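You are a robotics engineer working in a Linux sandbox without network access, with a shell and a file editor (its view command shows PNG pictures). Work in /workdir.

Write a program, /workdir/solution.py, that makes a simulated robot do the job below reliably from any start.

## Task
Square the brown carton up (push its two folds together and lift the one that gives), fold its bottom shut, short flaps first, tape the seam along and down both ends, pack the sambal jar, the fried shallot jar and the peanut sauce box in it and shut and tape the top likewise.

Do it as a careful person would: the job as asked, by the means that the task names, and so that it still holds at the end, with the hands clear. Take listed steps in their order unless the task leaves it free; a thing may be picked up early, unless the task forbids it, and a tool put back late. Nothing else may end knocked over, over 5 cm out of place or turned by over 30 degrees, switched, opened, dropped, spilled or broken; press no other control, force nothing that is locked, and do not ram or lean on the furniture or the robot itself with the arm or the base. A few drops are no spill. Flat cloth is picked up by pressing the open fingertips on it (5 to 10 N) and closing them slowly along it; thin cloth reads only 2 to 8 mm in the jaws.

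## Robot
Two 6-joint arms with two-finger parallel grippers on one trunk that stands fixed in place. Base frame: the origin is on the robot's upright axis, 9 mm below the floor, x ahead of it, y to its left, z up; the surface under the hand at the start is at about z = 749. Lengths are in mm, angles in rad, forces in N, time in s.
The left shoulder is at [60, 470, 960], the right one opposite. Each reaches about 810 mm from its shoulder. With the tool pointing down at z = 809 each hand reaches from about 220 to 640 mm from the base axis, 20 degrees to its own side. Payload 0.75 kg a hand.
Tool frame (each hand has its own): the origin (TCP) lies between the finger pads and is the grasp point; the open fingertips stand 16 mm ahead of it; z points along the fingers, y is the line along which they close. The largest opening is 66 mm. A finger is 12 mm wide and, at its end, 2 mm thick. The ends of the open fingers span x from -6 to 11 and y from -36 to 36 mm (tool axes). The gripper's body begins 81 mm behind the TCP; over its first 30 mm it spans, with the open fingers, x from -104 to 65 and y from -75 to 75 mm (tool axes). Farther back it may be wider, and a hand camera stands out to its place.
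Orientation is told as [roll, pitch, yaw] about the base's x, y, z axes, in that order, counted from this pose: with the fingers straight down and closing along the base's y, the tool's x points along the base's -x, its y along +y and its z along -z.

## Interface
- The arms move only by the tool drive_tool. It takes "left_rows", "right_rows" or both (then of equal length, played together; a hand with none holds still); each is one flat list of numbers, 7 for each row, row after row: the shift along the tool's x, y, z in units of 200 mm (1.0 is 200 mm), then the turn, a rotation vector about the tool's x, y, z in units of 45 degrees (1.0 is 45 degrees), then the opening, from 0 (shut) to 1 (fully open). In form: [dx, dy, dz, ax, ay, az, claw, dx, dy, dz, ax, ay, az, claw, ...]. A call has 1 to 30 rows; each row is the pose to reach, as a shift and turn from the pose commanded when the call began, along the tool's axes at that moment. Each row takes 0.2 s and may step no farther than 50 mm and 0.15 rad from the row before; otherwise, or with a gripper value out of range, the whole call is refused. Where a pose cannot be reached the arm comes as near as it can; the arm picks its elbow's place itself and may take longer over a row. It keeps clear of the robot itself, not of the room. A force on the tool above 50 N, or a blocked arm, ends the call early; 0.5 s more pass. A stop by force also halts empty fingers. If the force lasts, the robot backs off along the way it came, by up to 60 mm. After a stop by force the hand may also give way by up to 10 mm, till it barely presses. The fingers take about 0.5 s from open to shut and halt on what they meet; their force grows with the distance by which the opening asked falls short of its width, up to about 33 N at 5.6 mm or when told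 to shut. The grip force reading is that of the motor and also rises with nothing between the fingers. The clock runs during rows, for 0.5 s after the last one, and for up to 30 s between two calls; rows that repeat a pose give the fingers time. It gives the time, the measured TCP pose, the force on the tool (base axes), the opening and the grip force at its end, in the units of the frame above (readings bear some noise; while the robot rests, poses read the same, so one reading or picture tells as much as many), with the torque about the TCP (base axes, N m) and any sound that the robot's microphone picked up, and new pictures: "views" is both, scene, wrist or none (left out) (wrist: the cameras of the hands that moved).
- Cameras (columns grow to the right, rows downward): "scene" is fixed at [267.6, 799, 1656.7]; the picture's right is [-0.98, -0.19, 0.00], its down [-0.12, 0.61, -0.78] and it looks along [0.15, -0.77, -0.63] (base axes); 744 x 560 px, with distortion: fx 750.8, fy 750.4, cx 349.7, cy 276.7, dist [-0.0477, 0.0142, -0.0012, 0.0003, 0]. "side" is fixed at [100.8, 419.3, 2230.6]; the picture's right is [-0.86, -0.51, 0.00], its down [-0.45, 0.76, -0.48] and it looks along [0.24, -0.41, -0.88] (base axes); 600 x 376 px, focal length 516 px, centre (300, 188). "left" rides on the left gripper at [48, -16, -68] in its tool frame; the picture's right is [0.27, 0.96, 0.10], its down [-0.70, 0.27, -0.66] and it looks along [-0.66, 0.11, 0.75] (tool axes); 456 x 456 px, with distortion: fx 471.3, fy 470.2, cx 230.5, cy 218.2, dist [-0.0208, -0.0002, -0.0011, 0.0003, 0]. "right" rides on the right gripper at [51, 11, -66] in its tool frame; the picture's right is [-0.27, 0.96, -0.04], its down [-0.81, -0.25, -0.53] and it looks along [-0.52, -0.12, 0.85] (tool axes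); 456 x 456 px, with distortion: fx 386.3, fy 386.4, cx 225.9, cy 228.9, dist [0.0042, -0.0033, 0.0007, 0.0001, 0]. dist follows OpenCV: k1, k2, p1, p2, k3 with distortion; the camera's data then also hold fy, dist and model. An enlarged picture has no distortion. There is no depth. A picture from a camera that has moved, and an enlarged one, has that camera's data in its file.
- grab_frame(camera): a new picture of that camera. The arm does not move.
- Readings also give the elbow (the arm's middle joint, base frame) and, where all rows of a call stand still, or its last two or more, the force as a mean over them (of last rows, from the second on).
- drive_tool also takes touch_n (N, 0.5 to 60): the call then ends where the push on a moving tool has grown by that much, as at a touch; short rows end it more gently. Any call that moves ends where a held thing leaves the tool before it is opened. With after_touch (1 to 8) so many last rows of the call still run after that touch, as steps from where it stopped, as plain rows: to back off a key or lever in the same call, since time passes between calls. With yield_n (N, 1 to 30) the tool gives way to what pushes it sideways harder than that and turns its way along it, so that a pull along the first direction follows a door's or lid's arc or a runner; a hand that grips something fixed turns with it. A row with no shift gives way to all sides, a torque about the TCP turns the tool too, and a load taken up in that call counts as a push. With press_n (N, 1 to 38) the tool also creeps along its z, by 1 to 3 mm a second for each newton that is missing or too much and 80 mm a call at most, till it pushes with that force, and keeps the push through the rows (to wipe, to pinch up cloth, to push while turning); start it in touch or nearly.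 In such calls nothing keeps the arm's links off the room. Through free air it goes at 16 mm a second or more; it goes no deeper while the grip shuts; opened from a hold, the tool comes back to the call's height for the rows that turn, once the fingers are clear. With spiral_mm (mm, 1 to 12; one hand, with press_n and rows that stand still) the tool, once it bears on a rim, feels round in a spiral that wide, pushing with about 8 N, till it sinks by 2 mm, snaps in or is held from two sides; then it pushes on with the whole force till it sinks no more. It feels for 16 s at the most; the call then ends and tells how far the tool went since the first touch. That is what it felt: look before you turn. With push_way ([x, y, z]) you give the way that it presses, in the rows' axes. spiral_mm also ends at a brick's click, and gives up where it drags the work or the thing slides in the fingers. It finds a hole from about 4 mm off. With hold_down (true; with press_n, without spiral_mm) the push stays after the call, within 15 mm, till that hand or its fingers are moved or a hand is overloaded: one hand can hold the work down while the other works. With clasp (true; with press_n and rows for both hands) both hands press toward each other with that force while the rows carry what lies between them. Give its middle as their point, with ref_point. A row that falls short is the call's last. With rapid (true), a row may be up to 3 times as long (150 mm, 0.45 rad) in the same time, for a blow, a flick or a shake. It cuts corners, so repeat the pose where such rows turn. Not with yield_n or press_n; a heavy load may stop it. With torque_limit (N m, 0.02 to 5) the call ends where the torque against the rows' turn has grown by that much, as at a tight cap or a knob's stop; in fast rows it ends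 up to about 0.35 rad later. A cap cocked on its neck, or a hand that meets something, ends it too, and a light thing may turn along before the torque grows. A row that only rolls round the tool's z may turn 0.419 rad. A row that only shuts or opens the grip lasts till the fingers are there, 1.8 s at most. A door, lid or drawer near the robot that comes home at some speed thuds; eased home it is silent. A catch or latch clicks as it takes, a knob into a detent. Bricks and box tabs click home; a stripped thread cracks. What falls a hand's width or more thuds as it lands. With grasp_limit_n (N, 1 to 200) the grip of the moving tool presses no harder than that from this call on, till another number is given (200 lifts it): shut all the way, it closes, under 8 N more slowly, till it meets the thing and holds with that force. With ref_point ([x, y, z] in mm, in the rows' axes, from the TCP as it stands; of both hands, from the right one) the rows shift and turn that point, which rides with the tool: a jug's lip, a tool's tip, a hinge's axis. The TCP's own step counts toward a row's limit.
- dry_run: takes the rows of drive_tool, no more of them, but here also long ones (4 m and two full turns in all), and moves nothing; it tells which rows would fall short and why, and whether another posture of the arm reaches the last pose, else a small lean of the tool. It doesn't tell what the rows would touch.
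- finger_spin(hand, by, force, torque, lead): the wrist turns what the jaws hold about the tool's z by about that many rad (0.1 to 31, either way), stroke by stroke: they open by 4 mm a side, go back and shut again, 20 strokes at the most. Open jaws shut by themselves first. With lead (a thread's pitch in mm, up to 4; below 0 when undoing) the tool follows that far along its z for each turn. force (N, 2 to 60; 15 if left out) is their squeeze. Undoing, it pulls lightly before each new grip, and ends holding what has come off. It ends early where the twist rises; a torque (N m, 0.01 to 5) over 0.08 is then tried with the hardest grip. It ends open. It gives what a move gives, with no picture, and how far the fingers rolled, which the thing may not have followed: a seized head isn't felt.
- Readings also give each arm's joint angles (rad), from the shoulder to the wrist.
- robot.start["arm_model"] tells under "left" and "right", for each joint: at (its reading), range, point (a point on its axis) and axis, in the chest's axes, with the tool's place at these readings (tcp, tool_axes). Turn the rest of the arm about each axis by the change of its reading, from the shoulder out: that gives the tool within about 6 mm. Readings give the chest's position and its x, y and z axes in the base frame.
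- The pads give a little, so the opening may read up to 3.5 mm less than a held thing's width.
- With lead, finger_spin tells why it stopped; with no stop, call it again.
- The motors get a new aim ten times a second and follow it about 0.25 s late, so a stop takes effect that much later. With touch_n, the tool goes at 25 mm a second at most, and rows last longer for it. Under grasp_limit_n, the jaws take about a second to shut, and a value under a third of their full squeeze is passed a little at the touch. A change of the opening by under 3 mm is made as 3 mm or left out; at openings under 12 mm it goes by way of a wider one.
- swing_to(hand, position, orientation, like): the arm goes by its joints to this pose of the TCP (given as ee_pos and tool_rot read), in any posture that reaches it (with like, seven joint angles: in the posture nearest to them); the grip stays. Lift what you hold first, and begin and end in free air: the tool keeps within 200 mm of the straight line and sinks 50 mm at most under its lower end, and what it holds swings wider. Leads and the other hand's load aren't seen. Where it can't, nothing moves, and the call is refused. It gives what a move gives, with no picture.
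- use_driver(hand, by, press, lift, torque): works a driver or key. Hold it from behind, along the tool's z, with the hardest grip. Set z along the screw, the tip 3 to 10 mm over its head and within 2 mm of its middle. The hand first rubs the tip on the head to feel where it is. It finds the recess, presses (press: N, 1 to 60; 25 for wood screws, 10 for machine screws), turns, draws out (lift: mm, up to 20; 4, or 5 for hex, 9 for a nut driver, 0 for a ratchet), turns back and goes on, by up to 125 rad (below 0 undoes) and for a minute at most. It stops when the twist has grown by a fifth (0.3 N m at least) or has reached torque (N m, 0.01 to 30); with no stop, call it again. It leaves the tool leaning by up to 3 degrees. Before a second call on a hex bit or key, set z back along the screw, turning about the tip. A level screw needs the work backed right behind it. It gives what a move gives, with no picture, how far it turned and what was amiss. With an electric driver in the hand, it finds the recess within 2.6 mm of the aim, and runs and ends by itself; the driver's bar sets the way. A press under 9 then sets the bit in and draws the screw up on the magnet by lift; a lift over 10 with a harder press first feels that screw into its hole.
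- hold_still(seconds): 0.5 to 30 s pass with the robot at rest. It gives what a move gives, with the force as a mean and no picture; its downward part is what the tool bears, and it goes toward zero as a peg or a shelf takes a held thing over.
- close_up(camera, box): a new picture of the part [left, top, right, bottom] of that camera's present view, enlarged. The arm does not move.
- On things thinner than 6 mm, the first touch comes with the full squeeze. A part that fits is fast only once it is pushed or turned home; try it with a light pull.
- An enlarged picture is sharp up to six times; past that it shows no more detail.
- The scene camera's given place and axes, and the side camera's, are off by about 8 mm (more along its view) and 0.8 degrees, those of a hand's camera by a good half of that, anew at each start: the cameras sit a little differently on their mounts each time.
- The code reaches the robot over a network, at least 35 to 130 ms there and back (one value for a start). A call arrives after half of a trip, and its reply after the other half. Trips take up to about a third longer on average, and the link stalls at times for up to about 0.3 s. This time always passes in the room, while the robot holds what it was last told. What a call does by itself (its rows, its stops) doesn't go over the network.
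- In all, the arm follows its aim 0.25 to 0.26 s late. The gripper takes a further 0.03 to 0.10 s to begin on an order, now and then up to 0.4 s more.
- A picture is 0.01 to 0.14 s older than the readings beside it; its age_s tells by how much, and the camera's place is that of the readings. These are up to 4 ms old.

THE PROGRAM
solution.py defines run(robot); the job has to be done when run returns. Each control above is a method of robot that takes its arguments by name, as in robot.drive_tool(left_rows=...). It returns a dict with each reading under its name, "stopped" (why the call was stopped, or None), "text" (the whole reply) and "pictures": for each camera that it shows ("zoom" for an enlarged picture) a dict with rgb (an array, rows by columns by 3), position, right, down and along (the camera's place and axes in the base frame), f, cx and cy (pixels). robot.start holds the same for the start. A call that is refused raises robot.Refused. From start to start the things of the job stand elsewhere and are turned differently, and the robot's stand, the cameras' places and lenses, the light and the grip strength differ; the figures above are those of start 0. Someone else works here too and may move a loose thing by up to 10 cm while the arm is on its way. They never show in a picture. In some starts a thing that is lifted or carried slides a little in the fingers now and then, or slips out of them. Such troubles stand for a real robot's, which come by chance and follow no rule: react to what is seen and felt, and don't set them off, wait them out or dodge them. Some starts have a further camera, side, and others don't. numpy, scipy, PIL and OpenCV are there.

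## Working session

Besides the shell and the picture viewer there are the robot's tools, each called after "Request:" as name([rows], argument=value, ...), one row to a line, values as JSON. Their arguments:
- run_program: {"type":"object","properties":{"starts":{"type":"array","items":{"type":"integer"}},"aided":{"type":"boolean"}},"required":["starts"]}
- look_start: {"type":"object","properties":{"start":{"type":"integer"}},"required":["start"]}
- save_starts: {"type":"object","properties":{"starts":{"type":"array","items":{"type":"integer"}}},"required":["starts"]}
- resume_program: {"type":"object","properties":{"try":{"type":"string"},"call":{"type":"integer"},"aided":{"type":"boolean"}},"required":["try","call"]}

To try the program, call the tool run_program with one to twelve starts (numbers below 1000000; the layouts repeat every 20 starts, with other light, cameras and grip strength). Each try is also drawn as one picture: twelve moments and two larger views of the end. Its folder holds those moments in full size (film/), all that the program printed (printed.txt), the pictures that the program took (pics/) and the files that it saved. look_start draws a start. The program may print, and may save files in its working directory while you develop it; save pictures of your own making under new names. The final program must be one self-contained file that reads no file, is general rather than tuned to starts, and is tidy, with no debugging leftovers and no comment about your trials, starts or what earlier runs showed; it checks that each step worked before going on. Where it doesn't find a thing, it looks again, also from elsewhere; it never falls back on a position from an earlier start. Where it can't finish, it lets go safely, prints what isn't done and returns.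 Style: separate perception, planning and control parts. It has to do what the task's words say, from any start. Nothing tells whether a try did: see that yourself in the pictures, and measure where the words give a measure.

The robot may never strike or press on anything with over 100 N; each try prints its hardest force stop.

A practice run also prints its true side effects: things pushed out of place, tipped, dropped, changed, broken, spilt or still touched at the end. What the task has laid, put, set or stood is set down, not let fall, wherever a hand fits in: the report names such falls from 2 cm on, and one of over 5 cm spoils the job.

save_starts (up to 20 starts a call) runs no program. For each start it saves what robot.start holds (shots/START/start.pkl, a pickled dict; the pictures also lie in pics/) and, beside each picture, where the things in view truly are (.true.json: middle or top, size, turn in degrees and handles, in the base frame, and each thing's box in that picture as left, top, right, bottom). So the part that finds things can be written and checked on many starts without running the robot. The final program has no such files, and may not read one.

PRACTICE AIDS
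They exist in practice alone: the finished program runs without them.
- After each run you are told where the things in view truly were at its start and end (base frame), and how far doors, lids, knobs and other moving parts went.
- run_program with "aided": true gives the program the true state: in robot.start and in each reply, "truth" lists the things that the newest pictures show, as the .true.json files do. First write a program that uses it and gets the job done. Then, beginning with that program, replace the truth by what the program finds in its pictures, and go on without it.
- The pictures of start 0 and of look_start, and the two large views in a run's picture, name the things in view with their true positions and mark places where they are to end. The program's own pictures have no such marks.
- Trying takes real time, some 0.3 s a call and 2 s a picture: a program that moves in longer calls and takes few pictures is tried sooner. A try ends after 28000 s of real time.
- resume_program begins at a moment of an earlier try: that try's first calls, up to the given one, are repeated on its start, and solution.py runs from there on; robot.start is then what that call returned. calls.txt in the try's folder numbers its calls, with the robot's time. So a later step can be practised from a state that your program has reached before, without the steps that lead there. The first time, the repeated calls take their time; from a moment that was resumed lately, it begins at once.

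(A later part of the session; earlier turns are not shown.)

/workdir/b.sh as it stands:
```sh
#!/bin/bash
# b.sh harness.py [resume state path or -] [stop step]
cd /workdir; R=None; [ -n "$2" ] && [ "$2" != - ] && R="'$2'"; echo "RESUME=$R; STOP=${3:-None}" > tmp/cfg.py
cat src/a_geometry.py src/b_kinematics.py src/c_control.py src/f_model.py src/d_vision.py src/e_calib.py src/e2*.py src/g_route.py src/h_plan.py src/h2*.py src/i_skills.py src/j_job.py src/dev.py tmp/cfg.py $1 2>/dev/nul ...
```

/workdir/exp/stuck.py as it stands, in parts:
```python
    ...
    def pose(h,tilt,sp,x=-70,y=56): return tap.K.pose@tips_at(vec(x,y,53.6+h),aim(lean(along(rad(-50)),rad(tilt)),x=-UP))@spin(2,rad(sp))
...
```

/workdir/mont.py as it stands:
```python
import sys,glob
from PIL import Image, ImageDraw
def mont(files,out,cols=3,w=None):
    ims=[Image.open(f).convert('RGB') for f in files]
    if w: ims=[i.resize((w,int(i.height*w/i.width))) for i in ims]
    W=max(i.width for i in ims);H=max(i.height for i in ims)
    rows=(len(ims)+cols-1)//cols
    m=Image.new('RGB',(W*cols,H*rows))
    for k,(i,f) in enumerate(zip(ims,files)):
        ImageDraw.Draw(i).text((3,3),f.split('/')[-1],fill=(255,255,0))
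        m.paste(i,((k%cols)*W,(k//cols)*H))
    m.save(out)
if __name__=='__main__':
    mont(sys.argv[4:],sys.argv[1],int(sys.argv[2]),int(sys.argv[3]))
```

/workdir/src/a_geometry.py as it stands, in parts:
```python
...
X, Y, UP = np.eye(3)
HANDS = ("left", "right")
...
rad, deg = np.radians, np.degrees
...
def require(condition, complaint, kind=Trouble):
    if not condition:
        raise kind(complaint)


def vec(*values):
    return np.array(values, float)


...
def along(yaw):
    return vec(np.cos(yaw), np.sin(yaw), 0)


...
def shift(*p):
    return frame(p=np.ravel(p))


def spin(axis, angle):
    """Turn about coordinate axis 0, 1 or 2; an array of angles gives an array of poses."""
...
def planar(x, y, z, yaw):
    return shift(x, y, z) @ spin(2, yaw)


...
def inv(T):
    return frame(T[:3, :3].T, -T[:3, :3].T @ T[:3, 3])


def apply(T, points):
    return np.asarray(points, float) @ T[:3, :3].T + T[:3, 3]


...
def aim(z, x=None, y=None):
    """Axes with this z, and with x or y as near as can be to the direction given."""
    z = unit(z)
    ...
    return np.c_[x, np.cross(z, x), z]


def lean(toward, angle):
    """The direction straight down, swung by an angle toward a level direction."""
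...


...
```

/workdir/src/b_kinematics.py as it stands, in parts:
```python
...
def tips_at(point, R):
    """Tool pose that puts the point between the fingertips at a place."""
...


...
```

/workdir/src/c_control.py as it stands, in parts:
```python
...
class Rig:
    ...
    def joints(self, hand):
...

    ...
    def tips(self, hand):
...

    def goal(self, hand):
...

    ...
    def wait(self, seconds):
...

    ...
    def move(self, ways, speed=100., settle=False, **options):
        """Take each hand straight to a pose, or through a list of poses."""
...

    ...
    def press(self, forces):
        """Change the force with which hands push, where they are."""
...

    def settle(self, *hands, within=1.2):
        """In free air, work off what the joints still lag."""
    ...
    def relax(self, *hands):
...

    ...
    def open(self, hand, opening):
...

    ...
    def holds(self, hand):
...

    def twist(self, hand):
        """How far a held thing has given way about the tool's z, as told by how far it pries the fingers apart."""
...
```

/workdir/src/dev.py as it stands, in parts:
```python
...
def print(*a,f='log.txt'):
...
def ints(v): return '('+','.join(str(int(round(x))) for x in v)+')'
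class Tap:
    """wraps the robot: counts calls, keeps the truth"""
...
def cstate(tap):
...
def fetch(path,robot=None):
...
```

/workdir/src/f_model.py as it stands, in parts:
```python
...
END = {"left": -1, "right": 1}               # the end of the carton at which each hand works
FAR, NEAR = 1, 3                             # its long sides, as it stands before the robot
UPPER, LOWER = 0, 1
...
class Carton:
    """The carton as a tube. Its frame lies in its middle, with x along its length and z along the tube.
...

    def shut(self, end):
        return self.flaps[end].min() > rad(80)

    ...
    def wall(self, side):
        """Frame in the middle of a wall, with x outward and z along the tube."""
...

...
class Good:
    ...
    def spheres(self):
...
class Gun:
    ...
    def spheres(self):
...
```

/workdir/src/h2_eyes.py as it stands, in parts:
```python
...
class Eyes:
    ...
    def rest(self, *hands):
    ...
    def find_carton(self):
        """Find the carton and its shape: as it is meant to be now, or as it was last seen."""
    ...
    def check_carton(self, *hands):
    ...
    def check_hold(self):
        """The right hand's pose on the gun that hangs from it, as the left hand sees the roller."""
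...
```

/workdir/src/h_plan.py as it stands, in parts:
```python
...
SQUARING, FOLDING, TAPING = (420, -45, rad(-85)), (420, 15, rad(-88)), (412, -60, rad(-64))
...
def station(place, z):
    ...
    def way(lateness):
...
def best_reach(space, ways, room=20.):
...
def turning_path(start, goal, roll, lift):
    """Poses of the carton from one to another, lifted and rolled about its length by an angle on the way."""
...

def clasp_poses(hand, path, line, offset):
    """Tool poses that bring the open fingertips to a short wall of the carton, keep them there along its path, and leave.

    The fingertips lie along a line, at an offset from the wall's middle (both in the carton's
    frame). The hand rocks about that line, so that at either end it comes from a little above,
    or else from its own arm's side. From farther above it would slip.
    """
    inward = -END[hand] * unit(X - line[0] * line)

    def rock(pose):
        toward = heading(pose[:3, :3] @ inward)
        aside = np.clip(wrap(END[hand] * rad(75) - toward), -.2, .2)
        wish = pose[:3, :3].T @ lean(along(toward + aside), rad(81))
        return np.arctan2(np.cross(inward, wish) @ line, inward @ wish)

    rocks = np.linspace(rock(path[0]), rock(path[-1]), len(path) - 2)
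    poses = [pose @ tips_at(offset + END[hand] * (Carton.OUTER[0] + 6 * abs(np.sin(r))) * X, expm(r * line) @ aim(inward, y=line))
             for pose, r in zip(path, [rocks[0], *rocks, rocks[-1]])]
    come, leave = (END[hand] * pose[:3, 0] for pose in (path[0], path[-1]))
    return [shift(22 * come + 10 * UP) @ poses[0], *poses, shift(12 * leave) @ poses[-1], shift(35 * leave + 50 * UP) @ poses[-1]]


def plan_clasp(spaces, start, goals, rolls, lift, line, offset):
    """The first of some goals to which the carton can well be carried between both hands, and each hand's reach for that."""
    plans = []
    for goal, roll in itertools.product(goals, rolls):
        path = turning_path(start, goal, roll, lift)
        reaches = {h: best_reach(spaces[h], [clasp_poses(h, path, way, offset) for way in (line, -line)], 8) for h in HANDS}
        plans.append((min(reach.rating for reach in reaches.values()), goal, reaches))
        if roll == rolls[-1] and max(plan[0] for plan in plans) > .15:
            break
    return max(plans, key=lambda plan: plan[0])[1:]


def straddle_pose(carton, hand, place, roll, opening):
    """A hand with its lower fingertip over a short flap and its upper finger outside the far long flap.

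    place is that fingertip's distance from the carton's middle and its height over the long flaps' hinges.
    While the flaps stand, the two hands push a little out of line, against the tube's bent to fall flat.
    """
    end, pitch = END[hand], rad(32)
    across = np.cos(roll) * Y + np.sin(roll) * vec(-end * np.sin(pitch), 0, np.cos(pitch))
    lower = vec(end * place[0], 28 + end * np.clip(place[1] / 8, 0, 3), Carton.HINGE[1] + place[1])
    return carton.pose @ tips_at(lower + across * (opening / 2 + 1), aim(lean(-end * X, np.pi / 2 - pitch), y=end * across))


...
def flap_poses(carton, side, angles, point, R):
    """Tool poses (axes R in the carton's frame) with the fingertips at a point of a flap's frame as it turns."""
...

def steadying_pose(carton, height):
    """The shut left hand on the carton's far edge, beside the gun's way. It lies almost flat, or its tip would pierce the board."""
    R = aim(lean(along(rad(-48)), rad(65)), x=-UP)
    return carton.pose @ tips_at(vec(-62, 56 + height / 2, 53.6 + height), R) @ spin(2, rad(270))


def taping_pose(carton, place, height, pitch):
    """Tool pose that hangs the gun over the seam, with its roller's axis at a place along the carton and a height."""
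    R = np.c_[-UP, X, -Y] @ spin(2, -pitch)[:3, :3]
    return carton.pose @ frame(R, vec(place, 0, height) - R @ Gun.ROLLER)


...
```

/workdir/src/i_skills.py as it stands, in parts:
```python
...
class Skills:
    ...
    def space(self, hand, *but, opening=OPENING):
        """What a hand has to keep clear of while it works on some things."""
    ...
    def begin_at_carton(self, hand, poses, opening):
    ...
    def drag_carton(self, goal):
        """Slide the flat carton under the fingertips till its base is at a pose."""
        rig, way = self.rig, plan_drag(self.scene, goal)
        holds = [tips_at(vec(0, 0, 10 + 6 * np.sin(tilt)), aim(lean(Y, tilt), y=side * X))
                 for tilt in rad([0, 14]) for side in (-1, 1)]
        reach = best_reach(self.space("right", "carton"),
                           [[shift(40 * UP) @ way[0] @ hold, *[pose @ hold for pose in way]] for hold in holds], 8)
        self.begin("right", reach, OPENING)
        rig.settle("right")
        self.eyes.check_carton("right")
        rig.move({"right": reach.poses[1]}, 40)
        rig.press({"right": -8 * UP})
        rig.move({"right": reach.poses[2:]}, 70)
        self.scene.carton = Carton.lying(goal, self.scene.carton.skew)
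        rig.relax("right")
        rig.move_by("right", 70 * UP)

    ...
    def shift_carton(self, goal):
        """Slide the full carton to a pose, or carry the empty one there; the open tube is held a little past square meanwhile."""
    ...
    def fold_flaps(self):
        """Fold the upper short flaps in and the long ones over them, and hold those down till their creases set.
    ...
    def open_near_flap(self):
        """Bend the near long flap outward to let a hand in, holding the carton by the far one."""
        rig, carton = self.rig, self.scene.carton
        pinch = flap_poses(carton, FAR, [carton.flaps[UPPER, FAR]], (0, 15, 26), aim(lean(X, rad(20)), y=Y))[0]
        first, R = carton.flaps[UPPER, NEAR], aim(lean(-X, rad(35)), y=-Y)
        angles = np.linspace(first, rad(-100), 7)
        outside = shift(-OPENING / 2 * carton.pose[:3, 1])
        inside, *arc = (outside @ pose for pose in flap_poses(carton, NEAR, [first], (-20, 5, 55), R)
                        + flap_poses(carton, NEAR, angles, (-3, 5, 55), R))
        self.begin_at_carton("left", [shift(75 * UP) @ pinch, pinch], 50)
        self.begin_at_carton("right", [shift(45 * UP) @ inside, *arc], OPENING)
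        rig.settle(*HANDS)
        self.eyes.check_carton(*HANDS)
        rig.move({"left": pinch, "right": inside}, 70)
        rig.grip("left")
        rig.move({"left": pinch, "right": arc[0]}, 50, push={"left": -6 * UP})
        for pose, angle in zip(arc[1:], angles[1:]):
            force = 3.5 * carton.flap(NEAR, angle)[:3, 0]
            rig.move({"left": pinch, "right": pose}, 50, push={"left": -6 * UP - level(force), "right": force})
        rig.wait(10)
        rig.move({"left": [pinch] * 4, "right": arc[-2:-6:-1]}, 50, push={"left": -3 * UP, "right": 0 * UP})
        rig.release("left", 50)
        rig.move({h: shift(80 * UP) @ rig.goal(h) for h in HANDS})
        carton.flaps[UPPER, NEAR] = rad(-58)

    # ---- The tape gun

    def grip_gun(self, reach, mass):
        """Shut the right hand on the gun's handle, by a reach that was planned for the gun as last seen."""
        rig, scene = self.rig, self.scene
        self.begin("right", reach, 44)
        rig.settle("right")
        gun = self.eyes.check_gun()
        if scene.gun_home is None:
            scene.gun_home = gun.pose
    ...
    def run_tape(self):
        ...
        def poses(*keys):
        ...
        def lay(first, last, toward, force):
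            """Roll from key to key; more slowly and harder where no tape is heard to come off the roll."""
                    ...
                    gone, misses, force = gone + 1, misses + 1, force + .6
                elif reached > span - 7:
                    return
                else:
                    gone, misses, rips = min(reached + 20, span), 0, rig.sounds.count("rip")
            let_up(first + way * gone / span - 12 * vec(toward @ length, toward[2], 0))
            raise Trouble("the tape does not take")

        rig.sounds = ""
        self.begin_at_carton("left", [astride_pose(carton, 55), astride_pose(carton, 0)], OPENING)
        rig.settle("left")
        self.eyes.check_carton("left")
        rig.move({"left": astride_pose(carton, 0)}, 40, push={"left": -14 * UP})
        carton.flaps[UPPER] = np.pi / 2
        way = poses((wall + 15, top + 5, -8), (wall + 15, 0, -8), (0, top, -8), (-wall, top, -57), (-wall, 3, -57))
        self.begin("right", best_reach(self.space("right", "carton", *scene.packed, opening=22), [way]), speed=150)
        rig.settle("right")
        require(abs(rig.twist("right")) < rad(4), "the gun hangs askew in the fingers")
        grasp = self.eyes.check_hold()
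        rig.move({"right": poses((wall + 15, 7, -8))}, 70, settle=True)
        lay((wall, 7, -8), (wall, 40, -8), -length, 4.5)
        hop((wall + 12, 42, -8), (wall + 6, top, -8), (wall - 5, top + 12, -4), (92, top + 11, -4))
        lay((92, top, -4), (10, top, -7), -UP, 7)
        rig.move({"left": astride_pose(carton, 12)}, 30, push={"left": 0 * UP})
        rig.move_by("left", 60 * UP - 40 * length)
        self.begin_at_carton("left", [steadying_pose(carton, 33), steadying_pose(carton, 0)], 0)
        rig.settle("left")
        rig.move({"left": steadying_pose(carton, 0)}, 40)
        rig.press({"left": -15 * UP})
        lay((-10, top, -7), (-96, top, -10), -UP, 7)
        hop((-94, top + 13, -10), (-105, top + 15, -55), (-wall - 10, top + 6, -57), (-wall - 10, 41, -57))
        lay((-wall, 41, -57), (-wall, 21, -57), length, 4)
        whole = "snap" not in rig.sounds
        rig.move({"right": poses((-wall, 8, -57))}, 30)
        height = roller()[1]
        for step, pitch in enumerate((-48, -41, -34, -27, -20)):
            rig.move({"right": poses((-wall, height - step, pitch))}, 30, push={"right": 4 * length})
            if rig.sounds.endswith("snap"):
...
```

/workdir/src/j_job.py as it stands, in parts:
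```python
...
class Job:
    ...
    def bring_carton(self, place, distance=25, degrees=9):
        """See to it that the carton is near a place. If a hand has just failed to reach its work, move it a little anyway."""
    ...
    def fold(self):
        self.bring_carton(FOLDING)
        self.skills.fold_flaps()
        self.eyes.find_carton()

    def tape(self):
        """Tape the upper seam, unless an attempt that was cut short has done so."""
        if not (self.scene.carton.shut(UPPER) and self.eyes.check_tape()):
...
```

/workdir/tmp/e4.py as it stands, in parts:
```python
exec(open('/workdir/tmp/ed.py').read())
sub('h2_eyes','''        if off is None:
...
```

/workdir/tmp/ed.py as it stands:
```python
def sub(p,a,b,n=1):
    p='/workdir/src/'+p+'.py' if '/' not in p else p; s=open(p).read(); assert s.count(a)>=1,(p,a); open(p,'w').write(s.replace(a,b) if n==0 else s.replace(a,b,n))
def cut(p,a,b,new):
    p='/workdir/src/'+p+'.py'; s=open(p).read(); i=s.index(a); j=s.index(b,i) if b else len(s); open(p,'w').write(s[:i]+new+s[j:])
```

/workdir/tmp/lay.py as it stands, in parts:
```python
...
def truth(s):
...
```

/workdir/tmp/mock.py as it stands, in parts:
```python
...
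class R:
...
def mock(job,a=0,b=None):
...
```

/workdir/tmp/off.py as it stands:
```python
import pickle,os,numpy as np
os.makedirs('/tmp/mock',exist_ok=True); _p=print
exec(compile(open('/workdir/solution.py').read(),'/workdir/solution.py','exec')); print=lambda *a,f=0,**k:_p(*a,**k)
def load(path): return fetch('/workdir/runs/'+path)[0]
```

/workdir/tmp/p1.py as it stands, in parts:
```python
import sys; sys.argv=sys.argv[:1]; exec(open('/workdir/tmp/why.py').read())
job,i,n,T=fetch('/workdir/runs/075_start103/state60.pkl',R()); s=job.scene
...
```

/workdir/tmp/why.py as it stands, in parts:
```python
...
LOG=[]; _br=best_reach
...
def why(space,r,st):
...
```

```bash
cd /workdir && ./b.sh exp/real.py && cat > tmp/s1.py <<'EOF'
__name__='x'; exec(open('/workdir/tmp/mock.py').read())
def sp(c,h,x,w,hd,tilt,spn): return c.pose@tips_at(vec(x,w+h/2,53.6+h),aim(lean(along(rad(hd)),rad(tilt)),x=-UP))@spin(2,rad(spn))
jobs=[fetch('/workdir/runs/'+p,R())[0] for p in open('/workdir/tmp/states.txt').read().split() if p[:3]=='070']
for cand,o in (((-62,56,-48,65,270),0),((-62,56,-48,60,0),30),((-62,56,-55,60,0),30),((-62,56,-60,66,0),40),((-62,56,-65,66,0),40),((-62,56,-70,66,0),50),((-62,56,-60,55,0),40),((-50,56,-60,62,0),40)):
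    rs,cl=[],[]
    for job in jobs:
        sc=job.scene; sc.goods={}; 
        for z in (119.2,50):
          for d in ((0,0,0),(10,-8,rad(-3)),(10,-8,rad(3))):
            c=sc.carton=Carton(station(np.add(TAPING,d),sc.table+z),np.array([[np.pi/2]*4,[0 if z>60 else np.pi/2]*4]))
            S=job.skills.space('left','carton',opening=o); r=best_reach(S,[[sp(c,33,*cand),sp(c,0,*cand)]]); rs.append(r.rating)
            if r.posture is not None:
                C,rr=S.arm.spheres(S.arm.joints(r.poses[1],r.posture),o); P=apply(inv(c.pose),C[0]); cl.append((P[:,1]-rr)[(P[:,0]>-300)].min())
    print(cand,o,np.round(np.percentile(np.maximum(rs,-1),[0,10,25,50])*100),'min w',round(min(cl)))
EOF
python3 tmp/s1.py
```

```text
(-62, 56, -48, 65, 270) 0 [  5.  75.  97. 100.] min w 52
(-62, 56, -48, 60, 0) 30 [ 71.  84. 100. 100.] min w 43
(-62, 56, -55, 60, 0) 30 [37. 49. 69. 88.] min w 44
(-62, 56, -60, 66, 0) 40 [-100. -100. -100.   53.] min w 43
(-62, 56, -65, 66, 0) 40 [-100. -100. -100.   24.] min w 45Traceback (most recent call last):
  File "/workdir/tmp/s1.py", line 14, in <module>
    print(cand,o,np.round(np.percentile(np.maximum(rs,-1),[0,10,25,50])*100),'min w',round(min(cl)))
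                                                                                           ~~~^^^^
ValueError: min() iterable argument is empty
```

```bash
cd /workdir && ls runs/075_start113/state*; cat > exp/stuck.py <<'EOF'
def run(robot):
    tap=Tap(robot); job,i,tap.n,T=fetch('/workdir/runs/075_start113/state398.pkl',tap); rig=tap.rig=job.rig; rig.reading=robot.start
    tap.truth={**T,**{k:dict(t,n=tap.n) for k,t in tap.truth.items()}}; tap.grab_frame(camera='scene')
    off=job.scene.carton.pose@inv(tap.K.pose); z0=tap.K.pose[2,3]
    job.eyes.rest('right')
    for tilt,sp,o,hd,w,forces in ((58,0,28,-50,55,(12,15,19,24)),(66,0,28,-50,55,(15,19,24)),(65,270,0,-48,56,(15,19,24)),(58,270,0,-48,52,(19,24))):
        for f in forces:
            job.scene.carton.pose=K=off@tap.K.pose
            def pose(h,tilt=tilt): return K@tips_at(vec(-62,w,53.6+h),aim(lean(along(rad(hd)),rad(tilt)),x=-UP))@spin(2,rad(sp))
            job.skills.begin_at_carton('left',[pose(25),pose(0)],o); rig.settle('left')
            rig.move({'left':pose(0)},40); rig.press({'left':-f*UP}); z=[apply(inv(off@tap.K.pose),rig.tips('left'))]
            for s in (3,-3): rig.press({'left':-f*UP+s*K[:3,0]})
            rig.wait(15); z.append(apply(inv(off@tap.K.pose),rig.tips('left'))); rig.relax('left'); rig.move({'left':pose(25)},40)
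            print(tilt,sp,f,*z,cstate(tap))
            if tap.K.pose[2,3]>z0+3:
                rig.move({'left':pose(-2)},40); rig.move({'left':[pose(-2,t) for t in (45,35,25)]},60); rig.move({'left':pose(30,25)},40); print('   rocked',cstate(tap))
                if tap.K.pose[2,3]>z0+3:
                    rig.move({'left':pose(-2,25)},40); rig.move({'left':[pose(-2,t) for t in (15,8)]},60); rig.move({'left':pose(30,8)},40); print('   rocked more',cstate(tap))
                    if tap.K.pose[2,3]>z0+3: return
EOF
./b.sh exp/stuck.py
```

```text
runs/075_start113/state0.pkl
runs/075_start113/state123.pkl
runs/075_start113/state147.pkl
runs/075_start113/state213.pkl
runs/075_start113/state240.pkl
runs/075_start113/state293.pkl
runs/075_start113/state398.pkl
runs/075_start113/state422.pkl
runs/075_start113/state454.pkl
runs/075_start113/state540.pkl
runs/075_start113/state58.pkl
runs/075_start113/state594.pkl
runs/075_start113/state700.pkl
runs/075_start113/state741.pkl
```

Request:
resume_program(try="075_start113", call=398, aided=true)

```text
start 113: the program ran to its end; ended at 1104 s after 118 calls; force stops 0; side effects: none; picture: runs/076_start113/film.png
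truly, at the start (base frame, mm): brown carton middle [448.0, -126.0, 748.0], turned -114.0 degrees; sambal jar middle [492.0, 226.0, 784.0], turned -111.0 degrees; brown carton inside top [409.0, -108.0, 819.0], turned -114.0 degrees; fried shallot jar middle [443.0, 150.0, 784.0], turned -112.0 degrees; peanut sauce box middle [613.0, 175.0, 767.0], turned -124.0 degrees; brown carton left bottom flap middle [387.0, -65.0, 754.0], turned to 0.0 degrees (shut 90.0, open 0.0); brown carton front bottom flap middle [371.0, -91.0, 748.0], turned to 0.0 degrees (shut 90.0, open 0.0); brown carton back bottom flap middle [313.0, -218.0, 756.0], turned to 0.0 degrees (shut 90.0, open 0.0); brown carton left wall middle [460.0, -98.0, 754.0], turned to 2.0 degrees (shut 90.0, open 0.0); brown carton back wall middle [390.0, -253.0, 756.0], turned to 178.0 degrees (shut 90.0, open 0.0); brown carton left top flap middle [533.0, -131.0, 754.0], turned to 0.0 degrees (shut 90.0, open 0.0); brown carton front top flap middle [524.0, -160.0, 748.0], turned to 0.0 degrees (shut 90.0, open 0.0); brown carton back top flap middle [466.0, -288.0, 756.0], turned to 0.0 degrees (shut 90.0, open 0.0); red tape gun middle [440.0, -474.0, 775.0], turned 24.0 degrees
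truly, at the end (base frame, mm): brown carton middle [352.0, -93.0, 865.0], turned -62.0 degrees; sambal jar middle [566.0, 259.0, 784.0], turned -104.0 degrees; brown carton inside top [415.0, -60.0, 907.0], turned -62.0 degrees; fried shallot jar middle [516.0, 355.0, 784.0], turned -85.0 degrees; peanut sauce box middle [416.0, 297.0, 771.0], turned -8.0 degrees; brown carton left bottom flap middle [385.0, -1.0, 909.0], turned to 89.7 degrees (shut 90.0, open 0.0); brown carton back bottom flap middle [447.0, -44.0, 913.0], turned to 90.0 degrees (shut 90.0, open 0.0); brown carton back wall middle [479.0, -27.0, 865.0], turned to 90.3 degrees (shut 90.0, open 0.0); brown carton left wall middle [368.0, 30.0, 865.0], turned to 89.7 degrees (shut 90.0, open 0.0); brown carton front bottom flap middle [383.0, -77.0, 913.0], turned to 89.7 degrees (shut 90.0, open 0.0); brown carton right bottom flap middle [446.0, -119.0, 909.0], turned to 89.7 degrees (shut 90.0, open 0.0); brown carton left top flap middle [368.0, 30.0, 785.0], turned to -0.0 degrees (shut 90.0, open 0.0); brown carton back top flap middle [479.0, -27.0, 781.0], turned to 0.2 degrees (shut 90.0, open 0.0); brown carton right wall middle [463.0, -150.0, 865.0], turned to 89.7 degrees (shut 90.0, open 0.0); brown carton front top flap middle [352.0, -93.0, 781.0], turned to 0.2 degrees (shut 90.0, open 0.0); brown carton right top flap middle [462.0, -150.0, 785.0], turned to -0.0 degrees (shut 90.0, open 0.0)
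truly, parts that move: brown carton left bottom flap turns from 90 (shut) to 0 (open) degrees: 0 at the start, 0 to 99.1 on the way, 89.7 at the end; brown carton front bottom flap turns from 90 (shut) to 0 (open) degrees: 0 at the start, 0 to 90.3 on the way, 89.7 at the end; brown carton back bottom flap turns from 90 (shut) to 0 (open) degrees: 0 at the start, 0 to 90.3 on the way, 90 at the end; brown carton left wall turns from 90 (shut) to 0 (open) degrees: 2 at the start, 2 to 135 on the way, 89.7 at the end; brown carton back wall turns from 90 (shut) to 0 (open) degrees: 178 at the start, 45 to 178 on the way, 90.3 at the end; brown carton left top flap turns from 90 (shut) to 0 (open) degrees: 0 at the start, 0 to 0 on the way, -0 at the end; brown carton front top flap turns from 90 (shut) to 0 (open) degrees: 0 at the start, -3.6 to 4.2 on the way, 0.2 at the end; brown carton back top flap turns from 90 (shut) to 0 (open) degrees: 0 at the start, -3.5 to 4.8 on the way, 0.2 at the end
```

```bash
cd /workdir && cat runs/076*/log.txt | cut -c1-200
```

```text
58 0 12 [-60.1  54.4  57.5] [-60.4  57.5  57.2] C(417,-61,865) y-63 t0 s0 f(90,90,90,90)
58 0 15 [-58.8  54.1  57.1] [-59.1  50.5  57.2] C(417,-61,865) y-63 t0 s0 f(90,90,90,90)
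58 0 19 [-59.5  55.3  56.9] [-60.1  57.1  57.1] C(417,-61,865) y-63 t0 s0 f(90,90,90,90)
58 0 24 [-59.2  55.8  57.3] [-60.2  57.6  56.9] C(417,-60,865) y-63 t0 s0 f(90,90,90,90)
66 0 15 [-59.4  55.3  58.1] [-60.4  56.9  57.9] C(417,-60,865) y-63 t0 s0 f(90,90,90,90)
66 0 19 [-58.9  56.6  57.7] [-59.1  58.3  57.6] C(417,-60,865) y-63 t0 s0 f(90,90,90,90)
66 0 24 [-57.8  57.6  57.5] [-59.3  60.   57.3] C(417,-60,865) y-63 t0 s0 f(90,90,90,90)
65 270 15 [-62.2  56.4  50.6] [-62.1  56.5  50.5] C(417,-60,865) y-62 t0 s0 f(90,90,90,90)
65 270 19 [-61.7  56.   50.6] [-62.1  55.8  50.6] C(416,-61,865) y-62 t0 s0 f(90,90,90,90)
65 270 24 [-61.4  56.2  49.7] [-61.6  56.3  49.6] C(415,-59,889) y-63 t1 s0 f(90,90,90,90)
   rocked C(416,-60,865) y-62 t0 s0 f(90,90,90,90)
58 270 19 [-62.3  51.6  50.3] [-62.4  51.7  50.2] C(416,-60,865) y-62 t0 s0 f(90,90,90,90)
58 270 24 [-61.5  52.8  50. ] [-61.9  52.8  49.9] C(417,-51,881) y-62 t8 s0 f(90,90,90,90)
   rocked C(415,-60,865) y-62 t0 s0 f(90,90,90,90)
```

```bash
cd /workdir
cat > tmp/e5.py <<'EOF'
exec(open('/workdir/tmp/ed.py').read())
cut('h_plan','def steadying_pose(','def taping_pose(','''def steadying_pose(carton, height):
    """The left hand on the carton's far edge, beside the gun's way. It bears on both fingertips, as one would pierce the board."""
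    return carton.pose @ tips_at(vec(-60, 55 + height / 2, 58 + height), aim(lean(along(rad(-49)), rad(58)), x=-UP))


''')
sub('i_skills','steadying_pose(carton, 0)], 0)','steadying_pose(carton, 0)], 28)')
sub('i_skills','rig.press({"left": -15 * UP})\n        lay','rig.press({"left": -17 * UP})\n        lay')
sub('i_skills','''        rig.settle("right")
        require(abs(rig.twist("right")) < rad(4), "the gun hangs askew in the fingers")
        grasp = self.eyes.check_hold()
        rig.move({"right": poses((wall + 15, 7, -8))}, 70, settle=True)
        lay((wall, 7, -8), (wall, 40, -8), -length, 4.5)
''','''        try:
            start_strip()
        except Trouble:      # the gun may have settled in the fingers at the first touch
            require(rig.holds("right"), "the gun slipped from the fingers")
            start_strip()
''')
sub('i_skills','''        rig.sounds = ""
        self.begin_at_carton("left", [astride''','''        def start_strip():
            nonlocal grasp
            rig.move({"right": way[0]}, 70, settle=True)
            grasp = self.eyes.check_hold()
            rig.move({"right": poses((wall + 15, 7, -8))}, 70, settle=True)
            lay((wall, 7, -8), (wall, 40, -8), -length, 4.5)

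        rig.sounds = ""
        self.begin_at_carton("left", [astride''')
EOF
python3 tmp/e5.py; ./b.sh exp/real.py; cat > tmp/f1.py <<'EOF'
exec(open('/workdir/tmp/t2.py').read())
for run in sorted(glob.glob('/workdir/runs/07[015]_*')):
    o=[]
    for p in sorted(glob.glob(run+'/state*.pkl'),key=lambda p:int(p.split('state')[1][:-4])):
        job,i,n,T=fetch(p)
        if i in(4,9): 
            e='bottom' if i==4 else 'top'
            o.append(f"{i}:{ints(deg(job.scene.carton.flaps[0]))}t{[T.get(f'brown carton {s} {e} flap',{}).get('now') for s in('front','back')]}")
    print(run[14:],*o)
EOF
python3 tmp/f1.py; grep -h "top flap turns" runs/074_start110/*.txt | head -2; cat runs/074_start110/printed.txt
```

```text
070_start13 4:(0,0,0,0)t[0.0, 0.0] 9:(0,0,-1,-61)t[-0.0, -61.3]
070_start17 4:(0,0,0,1)t[0.2, 0.0] 4:(85,24,87,46)t[46.3, 21.6] 9:(0,0,-1,-60)t[-0.4, -60.5] 9:(0,0,0,-60)t[-0.4, -60.5] 9:(0,0,0,-60)t[-0.4, -60.5] 9:(0,0,-1,-60)t[-0.4, -60.5]
070_start18 4:(0,0,0,0)t[0.1, 0.0] 9:(0,0,0,-62)t[-0.2, -62.7]
070_start19 4:(0,0,1,1)t[0.2, 0.0] 9:(0,0,0,-61)t[0.3, -60.8]
070_start20 4:(0,0,0,0)t[0.1, 0.0] 9:(0,0,0,-61)t[-0.3, -61.6]
070_start27 4:(0,0,0,0)t[0.1, 0.0]
070_start31 4:(0,0,0,0)t[0.1, 0.0] 4:(86,22,87,47)t[46.9, 22.3]
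070_start32 4:(0,0,0,0)t[0.1, 0.0] 9:(0,0,0,-61)t[0.0, -61.4]
070_start4 4:(0,0,0,0)t[0.0, 0.0]
070_start6 4:(0,0,0,0)t[0.1, 0.0] 9:(1,0,-1,-61)t[-0.2, -61.0]
071_start21 4:(-2,0,0,0)t[0.1, 0.0] 9:(0,-1,0,-62)t[-0.4, -62.0]
071_start22 4:(0,0,0,0)t[0.1, 0.0] 9:(0,0,0,-60)t[0.7, -60.5]
071_start30 4:(0,0,0,-2)t[0.2, 0.0] 9:(0,0,0,-61)t[-0.3, -60.8]
071_start31 4:(0,0,0,0)t[0.1, 0.0] 9:(0,0,0,-62)t[-0.2, -61.7]
071_start35 4:(0,0,0,0)t[0.4, 0.0] 9:(0,0,0,-61)t[-0.2, -61.5]
071_start4 4:(0,0,0,0)t[0.2, 0.0] 9:(0,0,0,-62)t[-0.1, -61.6]
071_start45 4:(0,0,0,0)t[0.1, 0.0] 9:(0,0,-1,-61)t[-0.2, -61.4]
071_start48 4:(0,0,0,0)t[0.2, 0.0] 9:(0,0,-1,-63)t[0.1, -62.7]
071_start49
071_start54 4:(0,0,0,1)t[0.3, 0.0] 9:(0,0,0,-62)t[0.2, -62.2]
071_start63 4:(0,0,0,0)t[0.0, 0.0] 9:(0,0,0,-61)t[-0.1, -61.0]
071_start76 4:(0,0,0,0)t[0.1, 0.0] 9:(0,0,0,-61)t[-0.3, -61.2]
075_start100
075_start101
075_start102 4:(0,0,0,0)t[0.0, 0.0]
075_start103
075_start105
075_start106 4:(0,1,0,1)t[0.4, 0.0] 9:(0,1,0,-61)t[0.5, -61.1]
075_start108 4:(0,0,0,0)t[0.1, 0.0] 9:(0,0,1,-62)t[0.3, -62.1]
075_start110 4:(0,0,0,0)t[0.0, 0.0] 9:(0,1,1,-61)t[0.7, -61.3]
075_start112 4:(0,0,0,0)t[0.0, 0.0] 9:(0,0,0,-60)t[-0.4, -60.3]
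075_start113 4:(0,0,0,-3)t[0.0, 0.0] 9:(0,1,-1,-62)t[0.5, -61.9]
075_start114 4:(0,0,0,0)t[0.2, 0.0] 9:(0,0,0,-62)t[-0.1, -62.5]
075_start117 4:(0,0,-1,0)t[0.1, 0.0] 9:(0,0,0,-60)t[0.1, -59.6]
Trying to tape its bottom: stopped in row 13 (right hand): the held thing left the tool; the commanded pose is now the measured one
Trying to fold its top shut: a short flap does not go down
Trying to fold its top shut: a short flap does not go down
Trying to fold its top shut: a short flap does not go down
Trying to fold its top shut: a short flap does not go down
Trying to fold its top shut: a short flap does not go down
Trying to fold its top shut: a short flap does not go down
Giving up, as 6 tries to fold its top shut failed. Not done: fold its top shut, tape its top, put the tape gun back, take the hands clear.
```

```bash
cd /workdir && cat > tmp/e6.py <<'EOF'
exec(open('/workdir/tmp/ed.py').read())
sub('i_skills','''    # ---- The tape gun
''','''    def straighten_far_flap(self):
        """Bend the far long flap, which leans into the short flaps' way, back out, while the right hand holds the near wall."""
        rig, carton = self.rig, self.scene.carton
        R = {h: aim(lean(-END[h] * X, rad(38)), x=-UP) for h in HANDS}
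        first, outward = carton.flaps[UPPER, FAR], carton.pose[:3, 1]
        ways = {"left": flap_poses(carton, FAR, [first + rad(20), rad(-24)], (-3, 15, 55), R["left"]),
                "right": [flap_poses(carton, NEAR, [0], (depth, 5, -10), R["right"])[0] for depth in (-22, -9)]}
        for hand, way in ways.items():
            self.begin_at_carton(hand, [shift(60 * UP) @ way[0], *way], 0)
        rig.settle(*HANDS)
        self.eyes.check_carton(*HANDS)
        rig.move({h: way[0] for h, way in ways.items()}, 60)
        rig.move({h: way[1] for h, way in ways.items()}, 30, push={h: -3.5 * END[h] * outward for h in HANDS})
        rig.wait(3)
        rig.move({h: way[0] for h, way in ways.items()}, 40, push={h: 0 * UP for h in HANDS})
        rig.move({h: shift(60 * UP) @ way[0] for h, way in ways.items()})
        carton.flaps[UPPER, FAR] = rad(-5)

    # ---- The tape gun
''')
sub('j_job','''        self.bring_carton(FOLDING)
        self.skills.fold_flaps()
''','''        self.bring_carton(FOLDING)
        if self.scene.packed and self.scene.carton.jammed():
            self.skills.straighten_far_flap()
            self.eyes.find_carton()
        self.skills.fold_flaps()
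''')
sub('f_model','''    def shut(self, end):''','''    def jammed(self):
        """Whether the upper far flap leans in so far that a short one, which still stands, would catch on it."""
        return self.flaps[UPPER, FAR] > rad(1.5) and self.flaps[UPPER, ::2].min() < rad(12)

    def shut(self, end):''')
sub('i_skills','rig.move({h: shift(80 * UP) @ rig.goal(h) for h in HANDS})','rig.move({"left": shift(75 * UP) @ pinch, "right": shift(60 * UP) @ rig.goal("right")})')
EOF
python3 tmp/e6.py; ./b.sh exp/real.py; cat > tmp/c1.py <<'EOF'
import sys; A=sys.argv[1:]; sys.argv=sys.argv[:1]; exec(open('/workdir/tmp/why.py').read())
for p in A:
    job,i,n,T=fetch('/workdir/runs/'+p,R()); sc=job.scene; c0=copy.deepcopy(sc.carton); D=copy.deepcopy(job.rig.drives)
    for x,y in((412,-60),(414,-78),(435,-100),(390,-60),(450,-60),(400,-20)):
        o=[]
        for yaw in(-110,-95,-75,-64,-58,-52,-45,-35,-20):
            sc.carton=replace(c0,pose=planar(x,y,c0.pose[2,3],rad(yaw))); job.rig.drives=copy.deepcopy(D); LOG.clear(); job.nudge=0
            try: job.skills.shift_carton(station(TAPING,c0.pose[2,3])); o.append(f'{yaw}:ok')
            except Trouble as e: o.append(f'{yaw}:{str(e)[4:10]}')
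        print(x,y,*o)
EOF
python3 tmp/c1.py 075_start106/state451.pkl 075_start113/state700.pkl
```

```text
412 -60 -110:ok -95:ok -75:ok -64:ok -58:ok -52:right  -45:right  -35:right  -20:left h
414 -78 -110:ok -95:ok -75:ok -64:ok -58:ok -52:ok -45:right  -35:right  -20:left h
435 -100 -110:ok -95:ok -75:ok -64:ok -58:ok -52:right  -45:right  -35:right  -20:right 
390 -60 -110:ok -95:ok -75:ok -64:ok -58:ok -52:ok -45:right  -35:left h -20:left h
450 -60 -110:ok -95:ok -75:ok -64:ok -58:right  -52:right  -45:right  -35:right  -20:right 
400 -20 -110:ok -95:ok -75:ok -64:ok -58:ok -52:right  -45:right  -35:right  -20:left h
412 -60 -110:ok -95:ok -75:ok -64:ok -58:ok -52:right  -45:left h -35:left h -20:left h
414 -78 -110:ok -95:ok -75:ok -64:ok -58:ok -52:right  -45:left h -35:left h -20:left h
435 -100 -110:left h -95:ok -75:ok -64:ok -58:ok -52:right  -45:left h -35:left h -20:left h
390 -60 -110:ok -95:ok -75:ok -64:ok -58:ok -52:left h -45:left h -35:left h -20:left h
450 -60 -110:ok -95:ok -75:ok -64:ok -58:right  -52:right  -45:right  -35:left h -20:left h
400 -20 -110:ok -95:ok -75:ok -64:ok -58:ok -52:left h -45:left h -35:left h -20:left h
```

```bash
cd /workdir && cat > tmp/e7.py <<'EOF'
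exec(open('/workdir/tmp/ed.py').read())
sub('h_plan','def clasp_poses(hand, path, line, offset):','def clasp_poses(hand, path, line, offset, tilt):')
sub('h_plan','''frame). The hand rocks about that line, so that at either end it comes from a little above,
    or else from its own arm's side. From farther above it would slip.''','''frame). The hand rocks about that line, so that at either end it leans by a tilt, or else
    comes from its own arm's side.''')
sub('h_plan','lean(along(toward + aside), rad(81))','lean(along(toward + aside), tilt)')
cut('h_plan','def plan_clasp(','def straddle_pose(','''def plan_clasp(spaces, start, goals, rolls, lift, line, offset):
    """The first of some goals to which the carton can well be carried between both hands, and each hand's reach for that.

    Steep hands reach farther than level ones, but it would slip from them, so they only slide it.
    """
    plans, holds = [], [(81, lift)] + ([] if any(rolls) else [(58, 0), (42, 0)])
    for (tilt, height), goal, roll in itertools.product(holds, goals, rolls):
        path = turning_path(start, goal, roll, height)
        reaches = {h: best_reach(spaces[h], [clasp_poses(h, path, way, offset, rad(tilt)) for way in (line, -line)], 8) for h in HANDS}
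        plans.append((min(reach.rating for reach in reaches.values()), goal, reaches))
        if roll == rolls[-1] and max(plan[0] for plan in plans) > .15:
            break
    return max(plans, key=lambda plan: plan[0])[1:]


''')
EOF
python3 tmp/e7.py; ./b.sh exp/real.py; python3 tmp/c1.py 075_start106/state451.pkl 075_start113/state700.pkl
```

```text
412 -60 -110:ok -95:ok -75:ok -64:ok -58:ok -52:ok -45:ok -35:right  -20:left h
414 -78 -110:ok -95:ok -75:ok -64:ok -58:ok -52:ok -45:ok -35:right  -20:left h
435 -100 -110:ok -95:ok -75:ok -64:ok -58:ok -52:ok -45:ok -35:right  -20:right 
390 -60 -110:ok -95:ok -75:ok -64:ok -58:ok -52:ok -45:ok -35:left h -20:left h
450 -60 -110:ok -95:ok -75:ok -64:ok -58:ok -52:ok -45:right  -35:right  -20:right 
400 -20 -110:ok -95:ok -75:ok -64:ok -58:ok -52:ok -45:ok -35:right  -20:left h
412 -60 -110:ok -95:ok -75:ok -64:ok -58:ok -52:ok -45:left h -35:left h -20:left h
414 -78 -110:ok -95:ok -75:ok -64:ok -58:ok -52:ok -45:left h -35:left h -20:left h
435 -100 -110:ok -95:ok -75:ok -64:ok -58:ok -52:ok -45:left h -35:left h -20:left h
390 -60 -110:ok -95:ok -75:ok -64:ok -58:ok -52:ok -45:ok -35:left h -20:left h
450 -60 -110:ok -95:ok -75:ok -64:ok -58:ok -52:right  -45:right  -35:left h -20:left h
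400 -20 -110:ok -95:ok -75:ok -64:ok -58:ok -52:ok -45:left h -35:left h -20:left h
```

```bash
cd /workdir && sed -i 's/\[(58, 0), (42, 0)\]/[(58, 0), (42, 0), (27, 0)]/' src/h_plan.py && ./b.sh exp/real.py; cat >> tmp/c1.py <<'EOF'
    for yaw in(-45,-35):
        sc.carton=replace(c0,pose=planar(412,-60,c0.pose[2,3],rad(yaw))); job.rig.drives=copy.deepcopy(D); LOG.clear()
        try: job.skills.shift_carton(station(TAPING,c0.pose[2,3]))
        except Trouble:
            for k in range(0,len(LOG),8): why(*LOG[k]); why(*LOG[k+1])
EOF
python3 tmp/c1.py 075_start113/state700.pkl | cut -c1-230
```

```text
412 -60 -110:ok -95:ok -75:ok -64:ok -58:ok -52:ok -45:ok -35:left h -20:left h
414 -78 -110:ok -95:ok -75:ok -64:ok -58:ok -52:ok -45:ok -35:ok -20:left h
435 -100 -110:ok -95:ok -75:ok -64:ok -58:ok -52:ok -45:ok -35:left h -20:left h
390 -60 -110:ok -95:ok -75:ok -64:ok -58:ok -52:ok -45:ok -35:ok -20:left h
450 -60 -110:ok -95:ok -75:ok -64:ok -58:ok -52:ok -45:right  -35:left h -20:left h
400 -20 -110:ok -95:ok -75:ok -64:ok -58:ok -52:ok -45:ok -35:left h -20:left h
['shift_carton', 'clasp_carton', 'plan_clasp'] left -1.77 leeway 0.42 clear -20 at 3/11 sphere (180,154,848) 30.0 tool (1,2,-198) box (-109,0,419) (291,700,419) -20
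['shift_carton', 'clasp_carton', 'plan_clasp'] right no posture (528,-141,827) (480,-200,867)
['shift_carton', 'clasp_carton', 'plan_clasp'] left 0.70 leeway 0.41 clear 15 at 0/11 sphere (212,67,832) 15.0 tool (52,-11,-78) box (-109,0,419) (291,700,419) 15
['shift_carton', 'clasp_carton', 'plan_clasp'] right no posture (528,-141,833) (480,-200,873)
['shift_carton', 'clasp_carton', 'plan_clasp'] left no posture (296,21,837) (345,78,877)
['shift_carton', 'clasp_carton', 'plan_clasp'] right no posture (527,-140,837) (479,-198,877)
['shift_carton', 'clasp_carton', 'plan_clasp'] left 0.91 leeway 0.27 clear 50 at 0/11 sphere (226,57,886) 15.0 tool (52,-11,-78) box (-109,0,419) (291,700,419) 50
['shift_carton', 'clasp_carton', 'plan_clasp'] right no posture (525,-139,839) (478,-196,879)
```

```bash
cd /workdir && cat > tmp/g1.py <<'EOF'
exec(open('/workdir/tmp/t2.py').read()); import re
for run in sorted(glob.glob('/workdir/runs/0[67]*/log.txt')):
    L=open(run).read(); r=os.path.dirname(run)
    for m in re.finditer(r"!! (\d+) \['stopped in row \d+ \(right hand\): the held thing left.*\n(.*)",L):
        n=int(m[1]); P=[p for p in sorted(glob.glob(r+'/see*_gun.pkl')) if int(p.split('see')[1].split('_')[0])>n]
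        if P and 'tape' in m[2]:
            try: t=fetch(P[0])['truth']['red tape gun']
            except Exception: continue
            print(r[14:],n,re.findall(r"'(\w+)'",m[2]),ints(t['centre']),t['yaw'],t['tilt'],'FAILED' in L)
EOF
python3 tmp/g1.py; grep -c "tape its.*left the tool" runs/074*/printed.txt; cat runs/074_start106/printed.txt | cut -c1-150
```

```text
062_start28 388 ['tape_seam', 'travel', 'traverse'] (473,-553,797) 20.0 90 True
067_start56 710 ['tape_seam', 'move', 'play'] (526,-421,782) 34.0 90 False
070_start20 342 ['tape_seam', 'move', 'play'] (465,-608,778) 40.0 0 False
075_start112 667 ['tape_seam', 'travel', 'traverse'] (372,-545,787) 31.0 90 False
runs/074_start100/printed.txt:0
runs/074_start101/printed.txt:0
runs/074_start102/printed.txt:0
runs/074_start103/printed.txt:0
runs/074_start104/printed.txt:0
runs/074_start105/printed.txt:0
runs/074_start106/printed.txt:1
runs/074_start107/printed.txt:0
runs/074_start108/printed.txt:1
runs/074_start109/printed.txt:0
runs/074_start110/printed.txt:1
runs/074_start111/printed.txt:0
Trying to tape its bottom: a way of the right hand is out of its reach
Trying to stand it upright: the left hand cannot reach its work
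Trying to tape its top: the tape does not take
Trying to tape its top: the tape does not take
Trying to tape its top: stopped (right hand): the held thing left the tool; the commanded pose is now the measured one
Trying to tape its top: the right hand cannot reach its work
Trying to tape its top: the right hand cannot reach its work
Trying to tape its top: the right hand cannot reach its work
Giving up, as 6 tries to tape its top failed. Not done: tape its top, put the tape gun back, take the hands clear.
```

```bash
cd /workdir && ls runs/074_start106/film | tail -4; python3 mont.py tmp/v.png 2 560 $(ls runs/074_start106/film/* | tail -2)
```

```text
08_1037s.png
09_1212s.png
10_1507s.png
11_1784s.png
```

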